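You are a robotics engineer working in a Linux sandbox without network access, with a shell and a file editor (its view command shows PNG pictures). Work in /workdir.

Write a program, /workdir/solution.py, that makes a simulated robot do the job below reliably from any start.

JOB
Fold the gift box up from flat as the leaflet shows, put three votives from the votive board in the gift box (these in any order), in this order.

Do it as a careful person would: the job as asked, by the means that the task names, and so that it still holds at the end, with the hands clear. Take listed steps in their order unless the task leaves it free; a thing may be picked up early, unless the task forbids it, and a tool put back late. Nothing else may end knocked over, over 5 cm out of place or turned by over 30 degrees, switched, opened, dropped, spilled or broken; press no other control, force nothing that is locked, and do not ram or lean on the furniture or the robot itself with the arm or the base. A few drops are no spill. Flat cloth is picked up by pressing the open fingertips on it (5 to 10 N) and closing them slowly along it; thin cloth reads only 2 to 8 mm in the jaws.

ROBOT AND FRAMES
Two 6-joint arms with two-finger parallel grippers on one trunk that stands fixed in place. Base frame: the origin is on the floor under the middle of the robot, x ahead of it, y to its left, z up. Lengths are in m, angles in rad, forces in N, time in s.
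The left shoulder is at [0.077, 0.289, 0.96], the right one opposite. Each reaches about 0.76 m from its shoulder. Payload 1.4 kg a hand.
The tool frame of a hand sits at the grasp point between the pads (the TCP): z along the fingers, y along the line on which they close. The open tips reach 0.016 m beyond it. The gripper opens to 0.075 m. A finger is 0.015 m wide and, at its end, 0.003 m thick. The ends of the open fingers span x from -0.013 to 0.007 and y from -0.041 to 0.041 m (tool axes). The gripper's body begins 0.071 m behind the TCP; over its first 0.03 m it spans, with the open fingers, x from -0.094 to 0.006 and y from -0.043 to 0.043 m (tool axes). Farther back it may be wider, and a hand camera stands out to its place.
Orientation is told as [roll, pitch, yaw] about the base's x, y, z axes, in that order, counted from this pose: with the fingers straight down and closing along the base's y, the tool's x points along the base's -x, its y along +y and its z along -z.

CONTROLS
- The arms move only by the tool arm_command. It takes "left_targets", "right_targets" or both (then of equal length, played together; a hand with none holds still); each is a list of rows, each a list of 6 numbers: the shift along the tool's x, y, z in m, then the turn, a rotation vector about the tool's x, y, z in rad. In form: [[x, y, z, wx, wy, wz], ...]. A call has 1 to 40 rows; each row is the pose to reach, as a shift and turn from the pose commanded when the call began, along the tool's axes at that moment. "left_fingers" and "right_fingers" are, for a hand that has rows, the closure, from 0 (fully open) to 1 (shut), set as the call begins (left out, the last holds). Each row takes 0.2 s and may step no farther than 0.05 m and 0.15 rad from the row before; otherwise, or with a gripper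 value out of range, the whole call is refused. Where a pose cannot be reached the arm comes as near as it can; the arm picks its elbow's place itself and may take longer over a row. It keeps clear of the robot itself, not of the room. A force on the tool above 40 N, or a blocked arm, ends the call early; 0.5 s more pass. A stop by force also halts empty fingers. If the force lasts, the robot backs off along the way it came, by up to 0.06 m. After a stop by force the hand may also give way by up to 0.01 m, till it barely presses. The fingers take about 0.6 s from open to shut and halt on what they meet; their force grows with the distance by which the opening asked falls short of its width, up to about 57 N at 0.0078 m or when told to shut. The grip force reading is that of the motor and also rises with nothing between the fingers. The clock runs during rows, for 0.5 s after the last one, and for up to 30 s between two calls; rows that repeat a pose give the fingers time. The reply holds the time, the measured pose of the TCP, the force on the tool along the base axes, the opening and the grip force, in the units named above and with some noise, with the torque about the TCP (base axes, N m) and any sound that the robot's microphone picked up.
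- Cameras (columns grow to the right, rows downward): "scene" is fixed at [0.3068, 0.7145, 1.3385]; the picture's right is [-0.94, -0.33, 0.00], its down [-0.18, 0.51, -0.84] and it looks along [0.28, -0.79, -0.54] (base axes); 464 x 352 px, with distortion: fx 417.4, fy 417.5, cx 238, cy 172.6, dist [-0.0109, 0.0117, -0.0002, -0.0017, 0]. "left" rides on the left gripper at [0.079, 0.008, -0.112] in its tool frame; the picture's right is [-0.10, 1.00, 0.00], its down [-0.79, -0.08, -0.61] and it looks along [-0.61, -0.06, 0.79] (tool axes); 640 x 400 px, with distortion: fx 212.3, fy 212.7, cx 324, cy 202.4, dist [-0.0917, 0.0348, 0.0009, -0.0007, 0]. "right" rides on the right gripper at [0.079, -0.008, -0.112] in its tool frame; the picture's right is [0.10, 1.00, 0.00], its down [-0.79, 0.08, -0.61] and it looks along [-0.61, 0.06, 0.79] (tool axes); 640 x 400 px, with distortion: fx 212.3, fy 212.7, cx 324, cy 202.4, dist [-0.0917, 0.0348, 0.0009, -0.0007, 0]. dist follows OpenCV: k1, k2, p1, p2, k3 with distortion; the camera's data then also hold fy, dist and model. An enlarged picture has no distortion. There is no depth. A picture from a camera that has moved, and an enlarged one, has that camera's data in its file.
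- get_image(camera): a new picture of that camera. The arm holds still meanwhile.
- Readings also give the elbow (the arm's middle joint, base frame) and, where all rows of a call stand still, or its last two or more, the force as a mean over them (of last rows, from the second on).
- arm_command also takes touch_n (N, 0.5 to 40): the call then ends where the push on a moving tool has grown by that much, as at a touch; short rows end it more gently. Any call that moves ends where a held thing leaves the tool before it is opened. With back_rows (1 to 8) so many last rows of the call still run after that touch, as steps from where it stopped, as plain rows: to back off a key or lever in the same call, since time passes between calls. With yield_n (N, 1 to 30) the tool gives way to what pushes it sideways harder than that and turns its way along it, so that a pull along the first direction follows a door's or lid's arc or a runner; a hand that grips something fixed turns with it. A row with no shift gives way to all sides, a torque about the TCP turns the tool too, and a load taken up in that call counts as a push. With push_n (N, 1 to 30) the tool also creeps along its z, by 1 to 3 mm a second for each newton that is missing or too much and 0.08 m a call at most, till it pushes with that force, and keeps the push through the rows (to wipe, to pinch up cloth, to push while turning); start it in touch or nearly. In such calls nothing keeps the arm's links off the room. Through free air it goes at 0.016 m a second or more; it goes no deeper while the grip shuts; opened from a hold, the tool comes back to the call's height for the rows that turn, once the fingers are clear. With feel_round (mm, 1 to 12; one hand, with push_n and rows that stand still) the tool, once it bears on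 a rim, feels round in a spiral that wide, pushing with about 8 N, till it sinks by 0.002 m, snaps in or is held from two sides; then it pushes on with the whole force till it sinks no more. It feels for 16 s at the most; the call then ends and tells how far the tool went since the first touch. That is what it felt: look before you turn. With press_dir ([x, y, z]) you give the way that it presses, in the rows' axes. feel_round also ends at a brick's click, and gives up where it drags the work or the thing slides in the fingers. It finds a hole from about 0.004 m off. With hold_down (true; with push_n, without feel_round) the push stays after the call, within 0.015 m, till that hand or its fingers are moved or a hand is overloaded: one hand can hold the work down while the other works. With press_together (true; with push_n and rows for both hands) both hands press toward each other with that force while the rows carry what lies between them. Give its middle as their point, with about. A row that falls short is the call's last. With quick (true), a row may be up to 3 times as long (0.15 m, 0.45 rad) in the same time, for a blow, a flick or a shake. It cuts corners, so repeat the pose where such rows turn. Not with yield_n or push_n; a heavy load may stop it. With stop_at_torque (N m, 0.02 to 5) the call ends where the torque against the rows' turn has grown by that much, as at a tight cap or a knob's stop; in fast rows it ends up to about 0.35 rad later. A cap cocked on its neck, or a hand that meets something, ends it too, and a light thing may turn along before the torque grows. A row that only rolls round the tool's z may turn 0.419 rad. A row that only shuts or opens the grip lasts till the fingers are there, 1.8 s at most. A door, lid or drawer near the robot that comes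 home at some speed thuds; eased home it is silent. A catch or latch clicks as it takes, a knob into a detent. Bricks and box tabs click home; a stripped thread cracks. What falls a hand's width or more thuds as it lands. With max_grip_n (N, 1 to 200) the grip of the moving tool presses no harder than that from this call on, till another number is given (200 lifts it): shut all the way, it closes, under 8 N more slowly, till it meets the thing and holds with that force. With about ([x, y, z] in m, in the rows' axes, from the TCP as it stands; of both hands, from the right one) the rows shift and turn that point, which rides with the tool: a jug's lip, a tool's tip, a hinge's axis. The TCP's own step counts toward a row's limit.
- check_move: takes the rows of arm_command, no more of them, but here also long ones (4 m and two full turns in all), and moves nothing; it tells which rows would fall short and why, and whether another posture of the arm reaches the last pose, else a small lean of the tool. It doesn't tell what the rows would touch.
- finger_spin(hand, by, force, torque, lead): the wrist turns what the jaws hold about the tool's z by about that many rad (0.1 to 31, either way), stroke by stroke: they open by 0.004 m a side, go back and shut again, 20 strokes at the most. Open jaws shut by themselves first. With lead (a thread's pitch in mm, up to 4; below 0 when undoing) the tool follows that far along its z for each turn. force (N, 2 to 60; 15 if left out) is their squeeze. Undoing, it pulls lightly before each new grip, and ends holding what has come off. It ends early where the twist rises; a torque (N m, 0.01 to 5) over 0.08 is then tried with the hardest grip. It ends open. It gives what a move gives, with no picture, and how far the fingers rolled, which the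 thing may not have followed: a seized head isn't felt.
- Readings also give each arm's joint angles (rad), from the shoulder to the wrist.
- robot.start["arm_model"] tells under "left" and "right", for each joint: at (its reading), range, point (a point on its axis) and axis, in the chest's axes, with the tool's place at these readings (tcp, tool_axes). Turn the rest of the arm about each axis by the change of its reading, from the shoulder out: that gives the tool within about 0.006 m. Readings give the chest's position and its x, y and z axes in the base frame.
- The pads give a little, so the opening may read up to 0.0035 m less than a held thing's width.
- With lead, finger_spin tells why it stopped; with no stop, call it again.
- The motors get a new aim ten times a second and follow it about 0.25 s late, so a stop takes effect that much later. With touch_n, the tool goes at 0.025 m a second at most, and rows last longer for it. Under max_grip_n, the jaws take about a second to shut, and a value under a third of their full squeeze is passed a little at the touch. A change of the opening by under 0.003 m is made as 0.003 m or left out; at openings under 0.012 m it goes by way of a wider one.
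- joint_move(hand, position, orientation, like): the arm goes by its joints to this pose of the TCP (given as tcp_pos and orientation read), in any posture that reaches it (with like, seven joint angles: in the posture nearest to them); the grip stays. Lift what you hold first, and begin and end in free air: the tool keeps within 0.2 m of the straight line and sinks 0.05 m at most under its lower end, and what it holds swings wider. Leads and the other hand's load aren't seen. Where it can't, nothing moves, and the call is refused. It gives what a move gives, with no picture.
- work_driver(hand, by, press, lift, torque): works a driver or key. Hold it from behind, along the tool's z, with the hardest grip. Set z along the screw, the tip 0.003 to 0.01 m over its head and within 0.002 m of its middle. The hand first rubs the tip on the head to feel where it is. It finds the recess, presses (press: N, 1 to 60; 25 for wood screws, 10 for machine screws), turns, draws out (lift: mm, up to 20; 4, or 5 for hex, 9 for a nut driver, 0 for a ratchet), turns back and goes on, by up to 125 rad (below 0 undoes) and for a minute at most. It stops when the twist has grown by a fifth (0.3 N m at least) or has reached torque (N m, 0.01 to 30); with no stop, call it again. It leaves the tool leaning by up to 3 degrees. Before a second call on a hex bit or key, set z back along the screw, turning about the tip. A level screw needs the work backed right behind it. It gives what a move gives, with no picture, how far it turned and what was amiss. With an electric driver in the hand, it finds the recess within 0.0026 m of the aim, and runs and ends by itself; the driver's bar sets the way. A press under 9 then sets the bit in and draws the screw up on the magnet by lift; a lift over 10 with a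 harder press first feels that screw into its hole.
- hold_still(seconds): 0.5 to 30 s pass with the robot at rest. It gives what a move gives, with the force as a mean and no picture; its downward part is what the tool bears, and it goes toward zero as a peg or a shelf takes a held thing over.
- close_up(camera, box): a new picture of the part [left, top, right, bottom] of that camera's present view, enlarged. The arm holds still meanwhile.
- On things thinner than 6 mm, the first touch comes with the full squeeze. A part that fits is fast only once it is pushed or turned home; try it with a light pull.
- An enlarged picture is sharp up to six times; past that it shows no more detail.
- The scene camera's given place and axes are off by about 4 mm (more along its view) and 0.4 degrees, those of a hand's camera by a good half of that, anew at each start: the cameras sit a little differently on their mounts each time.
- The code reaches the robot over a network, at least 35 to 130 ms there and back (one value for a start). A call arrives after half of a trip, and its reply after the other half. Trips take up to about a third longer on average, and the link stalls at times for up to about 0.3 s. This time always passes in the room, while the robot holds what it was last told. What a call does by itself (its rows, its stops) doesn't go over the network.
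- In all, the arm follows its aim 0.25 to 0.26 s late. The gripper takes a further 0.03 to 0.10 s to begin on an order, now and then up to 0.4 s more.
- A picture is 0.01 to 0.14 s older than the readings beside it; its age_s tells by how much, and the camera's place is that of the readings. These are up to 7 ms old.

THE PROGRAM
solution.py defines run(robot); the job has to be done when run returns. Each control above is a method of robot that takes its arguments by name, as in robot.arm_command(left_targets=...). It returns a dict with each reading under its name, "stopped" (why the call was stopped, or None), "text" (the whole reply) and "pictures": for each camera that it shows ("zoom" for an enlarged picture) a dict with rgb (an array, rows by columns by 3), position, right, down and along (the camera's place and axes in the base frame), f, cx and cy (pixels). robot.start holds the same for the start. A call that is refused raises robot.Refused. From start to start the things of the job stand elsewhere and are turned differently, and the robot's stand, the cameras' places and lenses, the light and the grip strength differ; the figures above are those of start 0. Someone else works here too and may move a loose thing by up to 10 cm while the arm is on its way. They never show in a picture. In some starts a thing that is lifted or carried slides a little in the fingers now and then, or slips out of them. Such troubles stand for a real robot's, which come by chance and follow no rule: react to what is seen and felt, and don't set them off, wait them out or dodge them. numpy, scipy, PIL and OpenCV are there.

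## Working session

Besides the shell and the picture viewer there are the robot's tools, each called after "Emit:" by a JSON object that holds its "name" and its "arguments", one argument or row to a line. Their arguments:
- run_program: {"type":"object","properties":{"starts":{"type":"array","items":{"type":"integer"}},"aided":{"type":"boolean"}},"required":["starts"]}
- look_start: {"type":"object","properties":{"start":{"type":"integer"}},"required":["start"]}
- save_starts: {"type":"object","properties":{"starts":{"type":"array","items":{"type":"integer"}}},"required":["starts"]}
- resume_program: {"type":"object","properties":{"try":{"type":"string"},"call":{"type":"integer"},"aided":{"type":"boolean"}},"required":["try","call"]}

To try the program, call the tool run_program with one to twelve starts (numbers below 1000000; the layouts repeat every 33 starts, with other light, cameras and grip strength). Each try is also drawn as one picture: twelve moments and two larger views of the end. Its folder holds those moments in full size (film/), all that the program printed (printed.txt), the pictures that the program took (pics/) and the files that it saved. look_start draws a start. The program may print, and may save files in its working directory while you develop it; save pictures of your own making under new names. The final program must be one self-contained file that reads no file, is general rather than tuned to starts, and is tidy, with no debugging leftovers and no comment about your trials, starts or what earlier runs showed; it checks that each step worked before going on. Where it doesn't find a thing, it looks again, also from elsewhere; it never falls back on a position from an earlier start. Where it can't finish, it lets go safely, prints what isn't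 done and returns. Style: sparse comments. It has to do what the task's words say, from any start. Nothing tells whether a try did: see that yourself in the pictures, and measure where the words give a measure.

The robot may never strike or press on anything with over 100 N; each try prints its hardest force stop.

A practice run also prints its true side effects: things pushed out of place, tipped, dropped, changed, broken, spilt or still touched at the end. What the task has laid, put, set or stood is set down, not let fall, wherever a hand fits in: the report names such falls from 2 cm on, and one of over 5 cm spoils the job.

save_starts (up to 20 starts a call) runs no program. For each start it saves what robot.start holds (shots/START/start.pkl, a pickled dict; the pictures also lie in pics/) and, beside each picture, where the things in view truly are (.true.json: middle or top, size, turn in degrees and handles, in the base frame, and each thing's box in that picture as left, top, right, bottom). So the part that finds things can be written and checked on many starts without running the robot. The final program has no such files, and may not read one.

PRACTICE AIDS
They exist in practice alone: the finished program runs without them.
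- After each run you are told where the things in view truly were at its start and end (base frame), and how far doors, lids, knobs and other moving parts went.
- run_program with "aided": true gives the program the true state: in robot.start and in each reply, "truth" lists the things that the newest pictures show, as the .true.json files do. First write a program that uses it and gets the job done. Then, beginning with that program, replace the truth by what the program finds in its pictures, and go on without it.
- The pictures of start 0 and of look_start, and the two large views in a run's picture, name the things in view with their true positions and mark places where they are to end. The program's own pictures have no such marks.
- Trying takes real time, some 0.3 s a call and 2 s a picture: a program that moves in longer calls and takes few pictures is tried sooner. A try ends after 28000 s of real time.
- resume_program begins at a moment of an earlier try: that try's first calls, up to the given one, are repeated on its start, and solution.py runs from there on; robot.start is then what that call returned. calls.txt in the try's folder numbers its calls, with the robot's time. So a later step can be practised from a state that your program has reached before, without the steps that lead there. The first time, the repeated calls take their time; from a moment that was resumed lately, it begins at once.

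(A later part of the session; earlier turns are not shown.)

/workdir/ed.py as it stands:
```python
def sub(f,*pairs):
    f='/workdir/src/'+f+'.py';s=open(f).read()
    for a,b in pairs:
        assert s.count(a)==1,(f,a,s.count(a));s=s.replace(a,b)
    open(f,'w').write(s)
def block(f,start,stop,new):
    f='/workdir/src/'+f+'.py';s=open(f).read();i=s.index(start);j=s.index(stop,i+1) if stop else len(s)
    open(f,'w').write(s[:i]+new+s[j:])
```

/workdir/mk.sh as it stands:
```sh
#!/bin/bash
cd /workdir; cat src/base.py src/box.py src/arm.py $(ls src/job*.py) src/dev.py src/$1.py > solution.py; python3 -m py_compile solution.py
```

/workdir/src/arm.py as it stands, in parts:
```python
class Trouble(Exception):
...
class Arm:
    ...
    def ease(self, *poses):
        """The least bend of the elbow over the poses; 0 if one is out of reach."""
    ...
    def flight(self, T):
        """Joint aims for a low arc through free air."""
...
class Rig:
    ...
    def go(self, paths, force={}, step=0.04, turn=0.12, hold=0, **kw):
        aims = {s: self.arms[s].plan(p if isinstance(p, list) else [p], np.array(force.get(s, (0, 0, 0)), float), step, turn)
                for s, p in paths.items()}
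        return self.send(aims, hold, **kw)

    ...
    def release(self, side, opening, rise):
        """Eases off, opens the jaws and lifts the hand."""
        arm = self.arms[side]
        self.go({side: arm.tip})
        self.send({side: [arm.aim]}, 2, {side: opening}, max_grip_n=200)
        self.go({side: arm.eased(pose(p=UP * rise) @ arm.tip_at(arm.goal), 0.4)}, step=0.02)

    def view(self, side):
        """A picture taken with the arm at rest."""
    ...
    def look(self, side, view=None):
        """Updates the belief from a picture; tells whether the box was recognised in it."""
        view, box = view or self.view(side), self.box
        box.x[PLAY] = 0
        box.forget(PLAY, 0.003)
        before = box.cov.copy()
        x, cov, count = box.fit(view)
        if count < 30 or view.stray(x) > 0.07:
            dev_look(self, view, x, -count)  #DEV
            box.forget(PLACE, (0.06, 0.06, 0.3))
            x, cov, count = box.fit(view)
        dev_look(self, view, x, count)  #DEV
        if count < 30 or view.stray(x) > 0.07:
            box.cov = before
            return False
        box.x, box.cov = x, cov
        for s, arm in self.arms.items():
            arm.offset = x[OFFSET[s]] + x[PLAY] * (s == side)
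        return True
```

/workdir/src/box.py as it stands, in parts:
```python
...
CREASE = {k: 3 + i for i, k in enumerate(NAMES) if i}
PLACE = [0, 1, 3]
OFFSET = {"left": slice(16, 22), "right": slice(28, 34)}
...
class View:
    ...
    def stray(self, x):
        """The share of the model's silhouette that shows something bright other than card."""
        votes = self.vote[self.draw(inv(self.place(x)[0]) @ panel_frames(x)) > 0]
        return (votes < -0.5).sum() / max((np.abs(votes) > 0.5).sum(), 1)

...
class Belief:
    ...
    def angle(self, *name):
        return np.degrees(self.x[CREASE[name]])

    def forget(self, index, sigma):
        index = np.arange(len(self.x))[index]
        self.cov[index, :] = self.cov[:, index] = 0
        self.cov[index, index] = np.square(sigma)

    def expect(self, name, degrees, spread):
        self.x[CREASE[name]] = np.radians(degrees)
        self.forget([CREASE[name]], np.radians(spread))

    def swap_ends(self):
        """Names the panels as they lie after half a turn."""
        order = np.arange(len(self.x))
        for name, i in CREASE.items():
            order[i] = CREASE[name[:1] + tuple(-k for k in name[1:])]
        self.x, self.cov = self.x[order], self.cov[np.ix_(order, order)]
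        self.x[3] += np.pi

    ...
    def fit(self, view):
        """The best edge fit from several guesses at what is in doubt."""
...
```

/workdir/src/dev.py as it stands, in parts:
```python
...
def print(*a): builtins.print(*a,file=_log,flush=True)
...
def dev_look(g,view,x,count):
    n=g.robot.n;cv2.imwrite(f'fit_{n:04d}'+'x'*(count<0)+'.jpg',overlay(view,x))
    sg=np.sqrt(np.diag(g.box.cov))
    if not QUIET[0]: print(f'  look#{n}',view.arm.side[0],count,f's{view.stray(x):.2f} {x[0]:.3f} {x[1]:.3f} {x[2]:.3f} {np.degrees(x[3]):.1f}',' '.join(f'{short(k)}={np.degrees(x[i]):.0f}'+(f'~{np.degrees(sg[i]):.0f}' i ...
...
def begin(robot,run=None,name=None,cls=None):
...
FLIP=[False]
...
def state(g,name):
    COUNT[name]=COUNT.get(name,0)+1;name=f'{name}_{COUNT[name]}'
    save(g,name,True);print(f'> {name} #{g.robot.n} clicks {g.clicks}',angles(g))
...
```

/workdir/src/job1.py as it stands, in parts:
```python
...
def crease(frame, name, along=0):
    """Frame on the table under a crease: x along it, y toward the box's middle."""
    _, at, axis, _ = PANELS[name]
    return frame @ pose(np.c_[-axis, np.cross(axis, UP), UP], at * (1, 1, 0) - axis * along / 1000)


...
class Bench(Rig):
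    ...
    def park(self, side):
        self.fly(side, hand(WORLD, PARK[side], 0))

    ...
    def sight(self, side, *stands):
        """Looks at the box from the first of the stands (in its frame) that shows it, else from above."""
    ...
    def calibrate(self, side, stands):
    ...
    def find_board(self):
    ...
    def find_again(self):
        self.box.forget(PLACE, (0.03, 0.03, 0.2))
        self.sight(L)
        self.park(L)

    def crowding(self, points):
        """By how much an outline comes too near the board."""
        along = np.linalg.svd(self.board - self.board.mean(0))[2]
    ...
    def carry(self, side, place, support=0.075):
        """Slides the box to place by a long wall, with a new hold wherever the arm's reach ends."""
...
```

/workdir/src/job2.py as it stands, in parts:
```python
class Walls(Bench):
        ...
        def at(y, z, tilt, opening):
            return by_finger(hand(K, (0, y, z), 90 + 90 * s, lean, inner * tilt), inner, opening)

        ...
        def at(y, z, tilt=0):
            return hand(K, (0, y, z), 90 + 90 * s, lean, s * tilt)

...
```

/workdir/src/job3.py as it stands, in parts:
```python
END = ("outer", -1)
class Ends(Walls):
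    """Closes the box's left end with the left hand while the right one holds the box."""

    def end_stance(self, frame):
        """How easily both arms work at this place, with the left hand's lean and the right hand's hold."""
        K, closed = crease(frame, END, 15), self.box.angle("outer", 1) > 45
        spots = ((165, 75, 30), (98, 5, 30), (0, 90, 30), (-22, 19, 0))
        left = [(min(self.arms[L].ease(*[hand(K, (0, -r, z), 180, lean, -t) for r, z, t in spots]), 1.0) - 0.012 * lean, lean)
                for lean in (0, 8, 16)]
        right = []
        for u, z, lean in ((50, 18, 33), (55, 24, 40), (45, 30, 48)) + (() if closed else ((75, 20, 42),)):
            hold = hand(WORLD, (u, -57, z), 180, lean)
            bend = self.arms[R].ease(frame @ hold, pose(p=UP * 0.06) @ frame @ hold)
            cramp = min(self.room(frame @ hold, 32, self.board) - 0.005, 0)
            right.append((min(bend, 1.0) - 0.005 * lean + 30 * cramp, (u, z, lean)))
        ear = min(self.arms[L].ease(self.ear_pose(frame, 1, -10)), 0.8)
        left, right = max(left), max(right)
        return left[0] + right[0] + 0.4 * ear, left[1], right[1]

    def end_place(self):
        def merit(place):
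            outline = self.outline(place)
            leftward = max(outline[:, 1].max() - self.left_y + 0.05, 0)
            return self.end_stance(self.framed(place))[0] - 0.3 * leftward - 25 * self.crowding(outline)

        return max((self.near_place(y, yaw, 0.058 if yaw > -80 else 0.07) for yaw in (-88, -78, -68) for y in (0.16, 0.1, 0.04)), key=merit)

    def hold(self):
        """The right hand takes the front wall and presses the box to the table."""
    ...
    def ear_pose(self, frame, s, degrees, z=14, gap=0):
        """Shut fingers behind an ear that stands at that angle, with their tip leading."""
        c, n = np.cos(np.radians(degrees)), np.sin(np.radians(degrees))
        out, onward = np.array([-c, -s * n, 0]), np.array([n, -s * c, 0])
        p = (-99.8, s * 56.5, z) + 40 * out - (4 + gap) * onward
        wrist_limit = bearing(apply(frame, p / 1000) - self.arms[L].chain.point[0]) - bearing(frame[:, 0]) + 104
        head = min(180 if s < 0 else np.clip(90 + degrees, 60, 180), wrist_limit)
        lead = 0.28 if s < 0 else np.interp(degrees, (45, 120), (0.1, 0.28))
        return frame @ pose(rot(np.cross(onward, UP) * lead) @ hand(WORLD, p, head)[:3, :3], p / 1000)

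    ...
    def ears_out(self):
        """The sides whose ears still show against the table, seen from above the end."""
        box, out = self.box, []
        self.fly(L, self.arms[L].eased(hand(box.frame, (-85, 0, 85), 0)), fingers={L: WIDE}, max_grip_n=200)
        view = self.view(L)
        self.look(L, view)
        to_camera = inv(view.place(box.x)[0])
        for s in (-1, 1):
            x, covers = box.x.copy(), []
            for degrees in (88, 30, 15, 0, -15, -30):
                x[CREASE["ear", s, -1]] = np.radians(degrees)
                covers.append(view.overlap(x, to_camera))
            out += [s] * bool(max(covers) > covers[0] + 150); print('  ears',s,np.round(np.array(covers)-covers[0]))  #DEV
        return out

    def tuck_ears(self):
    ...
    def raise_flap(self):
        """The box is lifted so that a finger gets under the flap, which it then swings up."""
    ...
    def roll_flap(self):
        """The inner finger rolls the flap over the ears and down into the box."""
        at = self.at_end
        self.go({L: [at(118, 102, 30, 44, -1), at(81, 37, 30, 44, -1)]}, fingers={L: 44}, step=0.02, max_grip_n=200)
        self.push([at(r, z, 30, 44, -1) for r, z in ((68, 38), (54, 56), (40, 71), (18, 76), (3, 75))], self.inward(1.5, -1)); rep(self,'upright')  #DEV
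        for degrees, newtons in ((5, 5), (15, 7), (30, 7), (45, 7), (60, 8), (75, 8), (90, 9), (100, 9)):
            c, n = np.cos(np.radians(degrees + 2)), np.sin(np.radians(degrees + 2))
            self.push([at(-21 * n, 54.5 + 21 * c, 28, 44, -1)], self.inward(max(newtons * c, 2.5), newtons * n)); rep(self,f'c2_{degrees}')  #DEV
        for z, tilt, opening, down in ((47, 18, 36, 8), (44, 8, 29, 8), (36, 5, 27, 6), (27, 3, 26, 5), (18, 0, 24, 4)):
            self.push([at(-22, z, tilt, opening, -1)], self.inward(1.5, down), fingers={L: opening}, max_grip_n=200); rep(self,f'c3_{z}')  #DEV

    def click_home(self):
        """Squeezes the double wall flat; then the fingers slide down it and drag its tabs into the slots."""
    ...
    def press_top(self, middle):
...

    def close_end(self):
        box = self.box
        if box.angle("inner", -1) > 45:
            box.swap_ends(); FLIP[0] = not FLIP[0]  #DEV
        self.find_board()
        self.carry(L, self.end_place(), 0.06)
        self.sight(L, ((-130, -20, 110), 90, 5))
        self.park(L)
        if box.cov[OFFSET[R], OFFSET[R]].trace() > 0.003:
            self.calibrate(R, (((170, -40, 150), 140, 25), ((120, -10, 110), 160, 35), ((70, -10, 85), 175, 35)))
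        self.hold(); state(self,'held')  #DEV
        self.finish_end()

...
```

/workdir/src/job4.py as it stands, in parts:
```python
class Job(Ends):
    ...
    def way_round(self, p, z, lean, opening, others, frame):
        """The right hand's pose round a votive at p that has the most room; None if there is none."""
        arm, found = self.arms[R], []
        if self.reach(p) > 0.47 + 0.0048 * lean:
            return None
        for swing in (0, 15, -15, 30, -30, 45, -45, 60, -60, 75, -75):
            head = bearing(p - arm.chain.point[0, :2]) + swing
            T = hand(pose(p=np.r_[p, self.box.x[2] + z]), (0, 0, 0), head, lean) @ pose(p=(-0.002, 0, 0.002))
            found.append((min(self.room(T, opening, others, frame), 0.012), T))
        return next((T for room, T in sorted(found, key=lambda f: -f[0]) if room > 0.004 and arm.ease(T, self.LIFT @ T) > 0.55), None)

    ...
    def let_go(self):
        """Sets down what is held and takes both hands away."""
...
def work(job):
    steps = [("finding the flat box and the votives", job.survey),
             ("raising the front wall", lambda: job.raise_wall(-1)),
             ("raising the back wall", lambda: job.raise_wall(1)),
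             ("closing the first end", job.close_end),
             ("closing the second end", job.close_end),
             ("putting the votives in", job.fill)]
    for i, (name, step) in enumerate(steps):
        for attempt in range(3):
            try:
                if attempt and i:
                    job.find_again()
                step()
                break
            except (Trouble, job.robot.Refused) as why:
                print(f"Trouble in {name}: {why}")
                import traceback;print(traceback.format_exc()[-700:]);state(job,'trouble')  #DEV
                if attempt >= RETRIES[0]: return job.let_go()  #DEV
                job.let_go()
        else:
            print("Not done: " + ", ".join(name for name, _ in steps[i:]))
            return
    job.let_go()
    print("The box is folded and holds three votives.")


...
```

```bash
cd /workdir && cat > /tmp/e.py <<'EOF'
import sys; sys.path.insert(0,'/workdir')
from ed import *
sub('job3',
("p = (-99.8, s * 56.5, z) + 40 * out","p = (-99.8, s * 56.5, z) + np.interp(degrees, (90, 150), (35, 39)) * out"),
("covers[0] + 150","covers[0] + 350"),
('''    """Closes the box's left end with the left hand while the right one holds the box."""
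''','''    """Closes the box's left end with the left hand while the right one holds the box."""
    closed = 0
'''),
("K, closed = crease(frame, END, 15), self.box.angle(\"outer\", 1) > 45","K = crease(frame, END, 15)"),
("(() if closed else","(() if self.closed else"),
("""        at = self.at_end
        self.go({L: [at(118""","""        at = self.at_end
        for name, degrees in ((END, 65), (("top", -1), 45), (("inner", -1), 35)):
            self.box.expect(name, degrees, 25)
        self.go({L: [at(118"""))
block('job3',"    def close_end(self):",None,'''    def close_end(self, number):
        box = self.box
        if self.closed >= number:
            return
        self.find_board()
        self.carry(L, self.end_place(), 0.06)
        self.sight(L, ((-130, -20, 110), 90, 5))
        self.park(L)
        if box.cov[OFFSET[R], OFFSET[R]].trace() > 0.003:
            self.calibrate(R, (((170, -40, 150), 140, 25), ((120, -10, 110), 160, 35), ((70, -10, 85), 175, 35)))
        self.hold(); state(self,'held')  #DEV
        # A flap that stays down is blocked by an ear.
        for _ in range(3):
            if box.angle(*END) < 25:
                self.tuck_ears(); state(self,'ears')  #DEV
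                self.raise_flap()
        if box.angle(*END) < 25:
            raise Trouble("an end flap stays down")
        self.clicks = 0; state(self,'flap')  #DEV
        self.roll_flap(); state(self,'rolled')  #DEV
        self.press_top(self.click_home())
        for name in (END, ("top", -1), ("inner", -1), ("wall", -1), ("wall", 1)):
            box.expect(name, 90, 1)
        self.closed += 1
        if self.closed == 1:
            box.swap_ends(); FLIP[0] = not FLIP[0]  #DEV
        self.park(L)
        self.release(R, 32, 0.08)
        self.park(R); state(self,'end')  #DEV
''')
sub('job4',
('''("closing the first end", job.close_end),''','''("closing the first end", lambda: job.close_end(1)),'''),
('''("closing the second end", job.close_end),''','''("closing the second end", lambda: job.close_end(2)),'''),
("arm.ease(T, self.LIFT @ T) > 0.55","arm.ease(T, self.LIFT @ T) > 0.6"))
sub('job1',
("""        self.box.forget(PLACE, (0.03, 0.03, 0.2))
        self.sight(L)
""","""        self.box.forget(PLACE, (0.03, 0.03, 0.2))
        for name in CREASE:
            if name[0] in ("wall", "ear") and abs(self.box.angle("wall", name[1])) > 3:
                self.box.expect(name, self.box.angle(*name), 20 if name[0] == "ear" else 10)
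        self.sight(L)
"""))
sub('arm',
("""        x, cov, count = box.fit(view)
        if count < 30 or view.stray(x) > 0.07:
            dev_look(self, view, x, -count)  #DEV
            box.forget(PLACE, (0.06, 0.06, 0.3))
            x, cov, count = box.fit(view)
        dev_look(self, view, x, count)  #DEV
        if count < 30 or view.stray(x) > 0.07:
            box.cov = before
""","""        for most_stray in (0.07, 0.11):
            x, cov, count = box.fit(view); dev_look(self, view, x, count)  #DEV
            if count >= 30 and view.stray(x) < (most_stray if count >= 100 else 0.07):
                break
            box.forget(PLACE, (0.06, 0.06, 0.3))
        else:
            box.cov = before
"""))
EOF
python3 /tmp/e.py; sed -n '/def look(self/,/return True/p' src/arm.py; cat > src/e1.py <<'EOF'
def run(robot):
    g=begin(robot,'090_start41','trouble_1');self=g;box=g.box
    try:
        g.let_go();g.find_again();g.close_end(1);print('> DONE')
    except Exception:
        import traceback;print(traceback.format_exc()[-900:])
EOF
./mk.sh e1
```

```text
    def look(self, side, view=None):
        """Updates the belief from a picture; tells whether the box was recognised in it."""
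        view, box = view or self.view(side), self.box
        box.x[PLAY] = 0
        box.forget(PLAY, 0.003)
        before = box.cov.copy()
        for most_stray in (0.07, 0.11):
            x, cov, count = box.fit(view); dev_look(self, view, x, count)  #DEV
            if count >= 30 and view.stray(x) < (most_stray if count >= 100 else 0.07):
                break
            box.forget(PLACE, (0.06, 0.06, 0.3))
        else:
            box.cov = before
            return False
        box.x, box.cov = x, cov
        for s, arm in self.arms.items():
            arm.offset = x[OFFSET[s]] + x[PLAY] * (s == side)
        return True
```

Emit:
{"name": "resume_program", "arguments": {
  "try": "090_start41",
  "call": 365,
  "aided": true
}}

```text
start 41: the program ran to its end; ended at 681 s after 93 calls; force stops 0; side effects: none; picture: runs/093_start41/film.png
truly, at the start (base frame, m): gift box middle [0.49, 0.16, 0.741], turned 121.0 degrees; votive middle [0.474, -0.136, 0.769], turned -87.0 degrees; gift box inside top [0.487, 0.158, 0.743], turned 121.0 degrees; votive middle [0.561, -0.132, 0.769], turned -87.0 degrees; votive middle [0.648, -0.128, 0.769], turned -87.0 degrees; gift box right back ear middle [0.355, 0.224, 0.741], turned to -0.0 degrees (shut 90.0, open 0.0); gift box back wall middle [0.419, 0.117, 0.741], turned to -0.0 degrees (shut 90.0, open 0.0); gift box right outer wall middle [0.423, 0.271, 0.741], turned to 0.0 degrees (shut 90.0, open 0.0); gift box right wall top middle [0.407, 0.297, 0.741], turned to -0.0 degrees (shut 90.0, open 0.0); gift box right inner wall middle [0.392, 0.322, 0.741], turned to -0.0 degrees (shut 90.0, open 0.0); gift box left back ear middle [0.485, 0.011, 0.741], turned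 to 0.0 degrees (shut 90.0, open 0.0); gift box right front ear middle [0.495, 0.309, 0.741], turned to 0.0 degrees (shut 90.0, open 0.0); gift box front wall middle [0.561, 0.203, 0.741], turned to -0.0 degrees (shut 90.0, open 0.0); gift box left outer wall middle [0.557, 0.049, 0.741], turned to 0.0 degrees (shut 90.0, open 0.0); gift box left wall top middle [0.573, 0.023, 0.741], turned to -0.0 degrees (shut 90.0, open 0.0); gift box left inner wall middle [0.588, -0.002, 0.741], turned to -0.0 degrees (shut 90.0, open 0.0)
truly, at the end (base frame, m): gift box middle [0.393, 0.144, 0.741], turned 102.0 degrees; votive middle [0.474, -0.136, 0.769], turned -87.0 degrees; gift box inside top [0.389, 0.143, 0.743], turned 102.0 degrees; votive middle [0.561, -0.132, 0.769], turned -87.0 degrees; votive middle [0.648, -0.128, 0.769], turned -87.0 degrees; gift box right wall top middle [0.372, 0.242, 0.795], turned to 88.1 degrees (shut 90.0, open 0.0); gift box right outer wall middle [0.372, 0.245, 0.768], turned to 89.5 degrees (shut 90.0, open 0.0); gift box right back ear middle [0.342, 0.235, 0.766], turned to 89.5 degrees (shut 90.0, open 0.0); gift box right inner wall middle [0.373, 0.238, 0.769], turned to 91.1 degrees (shut 90.0, open 0.0); gift box right front ear middle [0.403, 0.248, 0.766], turned to 89.5 degrees (shut 90.0, open 0.0); gift box back wall middle [0.338, 0.132, 0.768], turned to 91.4 degrees (shut 90.0, open 0.0); mailing box middle [0.49, 0.628, 0.762], turned 19.0 degrees; gift box front wall middle [0.448, 0.155, 0.768], turned to 90.9 degrees (shut 90.0, open 0.0); gift box left inner wall middle [0.432, -0.041, 0.743], turned to -0.0 degrees (shut 90.0, open 0.0); votive board middle [0.561, -0.132, 0.743], turned -87.0 degrees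; gift box left back ear middle [0.35, 0.012, 0.767], turned to -33.7 degrees (shut 90.0, open 0.0)
truly, parts that move: gift box right back ear turns from 90 (shut) to 0 (open) degrees: -0 at the start, -66.5 to 172 on the way, 89.5 at the end; gift box back wall turns from 90 (shut) to 0 (open) degrees: -0 at the start, -0 to 161 on the way, 91.4 at the end; gift box right outer wall turns from 90 (shut) to 0 (open) degrees: 0 at the start, -0.1 to 90.5 on the way, 89.5 at the end; gift box right wall top turns from 90 (shut) to 0 (open) degrees: -0 at the start, -0.1 to 89.2 on the way, 88.1 at the end; gift box right inner wall turns from 90 (shut) to 0 (open) degrees: -0 at the start, -0 to 111.2 on the way, 91.1 at the end; gift box left back ear turns from 90 (shut) to 0 (open) degrees: 0 at the start, -66.5 to 0 on the way, -33.7 at the end; gift box right front ear turns from 90 (shut) to 0 (open) degrees: 0 at the start, -78.1 to 168.1 on the way, 89.5 at the end; gift box front wall turns from 90 (shut) to 0 (open) degrees: -0 at the start, -0 to 163.1 on the way, 90.9 at the end
```

```bash
cd /workdir && grep "look#\|^>\|TEXT\|ear90\|ear149\|ears\|rror\|Trouble" runs/093_start41/log.txt | sed -E 's/ al .* F / F /' | cut -c1-150
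```

```text
  look#369 l 226 s0.07 0.394 0.153 0.744 -76.9 w-=84~10 e--=-32~20 e-+=-31~20 w+=96~10 e+-=-5~20 e++=-39~20 | T bw=90 fw=93 lbe=-34 lfe=-39 rbe=-34 rf
  look#374 l 203 s0.05 0.395 0.154 0.744 -76.8 w-=84 e--=-32 e-+=-31 w+=96 e+-=-40~19 e++=-40 | T bw=90 fw=93 lbe=-34 lfe=-39 rbe=-34 rfe=-39 box 0.38
  look#377 r 175 s0.04 0.396 0.154 0.744 -76.4 w-=84 e--=-32 e-+=-31 w+=96 e+-=-39 e++=-40 | T bw=90 fw=93 lbe=-34 lfe=-39 rbe=-34 box 0.389 0.146 102
  look#379 r 92 s0.03 0.396 0.155 0.744 -76.4 w-=85 e--=-33 e-+=-32 w+=96 e+-=-39 e++=-40 | T bw=90 fw=93 lbe=-34 lfe=-39 rbe=-34 rfe=-39 box 0.389 0.
  look#381 r 54 s0.03 0.396 0.154 0.744 -76.5 w-=85 e--=-33 e-+=-32 w+=97 e+-=-39 e++=-40 | T bw=90 fw=93 lbe=-34 lfe=-39 rbe=-34 rfe=-39 box 0.389 0.
  look#383 r 67 s0.03 0.395 0.155 0.744 -76.6 w-=87 e--=-33 e-+=-33 w+=96 e+-=-39 e++=-40 | T bw=90 fw=93 lbe=-34 lfe=-39 rbe=-34 rfe=-39 box 0.389 0.
> held_1 #387 clicks 0 bw=91 fw=93 lbe=-34 lfe=-39 rbe=-34 rfe=-39 box 0.392 0.147 103
   ear90: +[-98.2 -17.0 18.7] -[-98.2 -17.0 18.7] F [-1 -2  1] bw=91 fw=93 lbe=-34 lfe=-39 rbe=104 rfe=-39 box 0.392 0.147 103
   ear149: +[-63.1 -44.8 19.3] -[-63.1 -44.8 19.3] F [-1 -1  1] bw=91 fw=93 lbe=-34 lfe=-39 rbe=172 rfe=-39 box 0.392 0.147 103
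   ear90: +[-97.2 18.6 14.8] -[-97.2 18.6 14.8] F [-1  1 -1] bw=91 fw=90 lbe=-34 lfe=-39 rbe=90 rfe=104 box 0.392 0.147 103
   ear149: +[-57.1 51.2 23.5] -[-57.1 51.2 23.5] F [ 0 -2 -1] bw=91 fw=84 lbe=-34 lfe=-39 rbe=90 rfe=168 box 0.392 0.147 103
  look#409 l 54 s0.01 0.396 0.155 0.743 -76.7 w-=95~3 e--=88~3 e-+=-33 w+=94~3 e+-=88~3 e++=-40 | T bw=91 fw=92 lbe=-34 lfe=-39 rbe=90 rfe=86 box 0.39
  ears -1 [ 0.  4. 26. 48. 16.  6.]
  ears 1 [    0.    -1.  -101.  -727. -1292. -1549.]
> ears_1 #409 clicks 0 bw=91 fw=92 lbe=-34 lfe=-39 rbe=90 rfe=86 box 0.392 0.147 103
  look#420 l 156 s0.07 0.398 0.154 0.743 -77.0 w-=95 e--=88~3 e-+=-33 w+=94 e+-=88~3 e++=-39 o-=39~15 | T bw=92 fw=91 lbe=-34 lfe=-39 rbe=90 riw=1 row
  look#420 l 156 s0.06 0.398 0.155 0.743 -76.9 w-=95 e--=88~3 e-+=-33 w+=94 e+-=88~3 e++=-39 o-=41~15 | T bw=92 fw=91 lbe=-34 lfe=-39 rbe=90 riw=1 row
> flap_1 #420 clicks 0 bw=92 fw=91 lbe=-34 lfe=-39 rbe=90 riw=1 row=38 rwt=1 box 0.393 0.143 102
> rolled_1 #435 clicks 0 bw=92 fw=91 lbe=-34 lfe=-39 rbe=90 rfe=89 riw=85 row=88 rwt=77 box 0.393 0.144 102
  TEXT heard: click, click
> end_1 #458 clicks 2 bw=91 fw=91 lbe=-34 rbe=90 rfe=90 riw=91 row=90 rwt=88 box 0.393 0.144 102
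> DONE
```

```bash
cd /workdir
cp -r src old/src_093; ./mk.sh main
```

```text
(no output)
```

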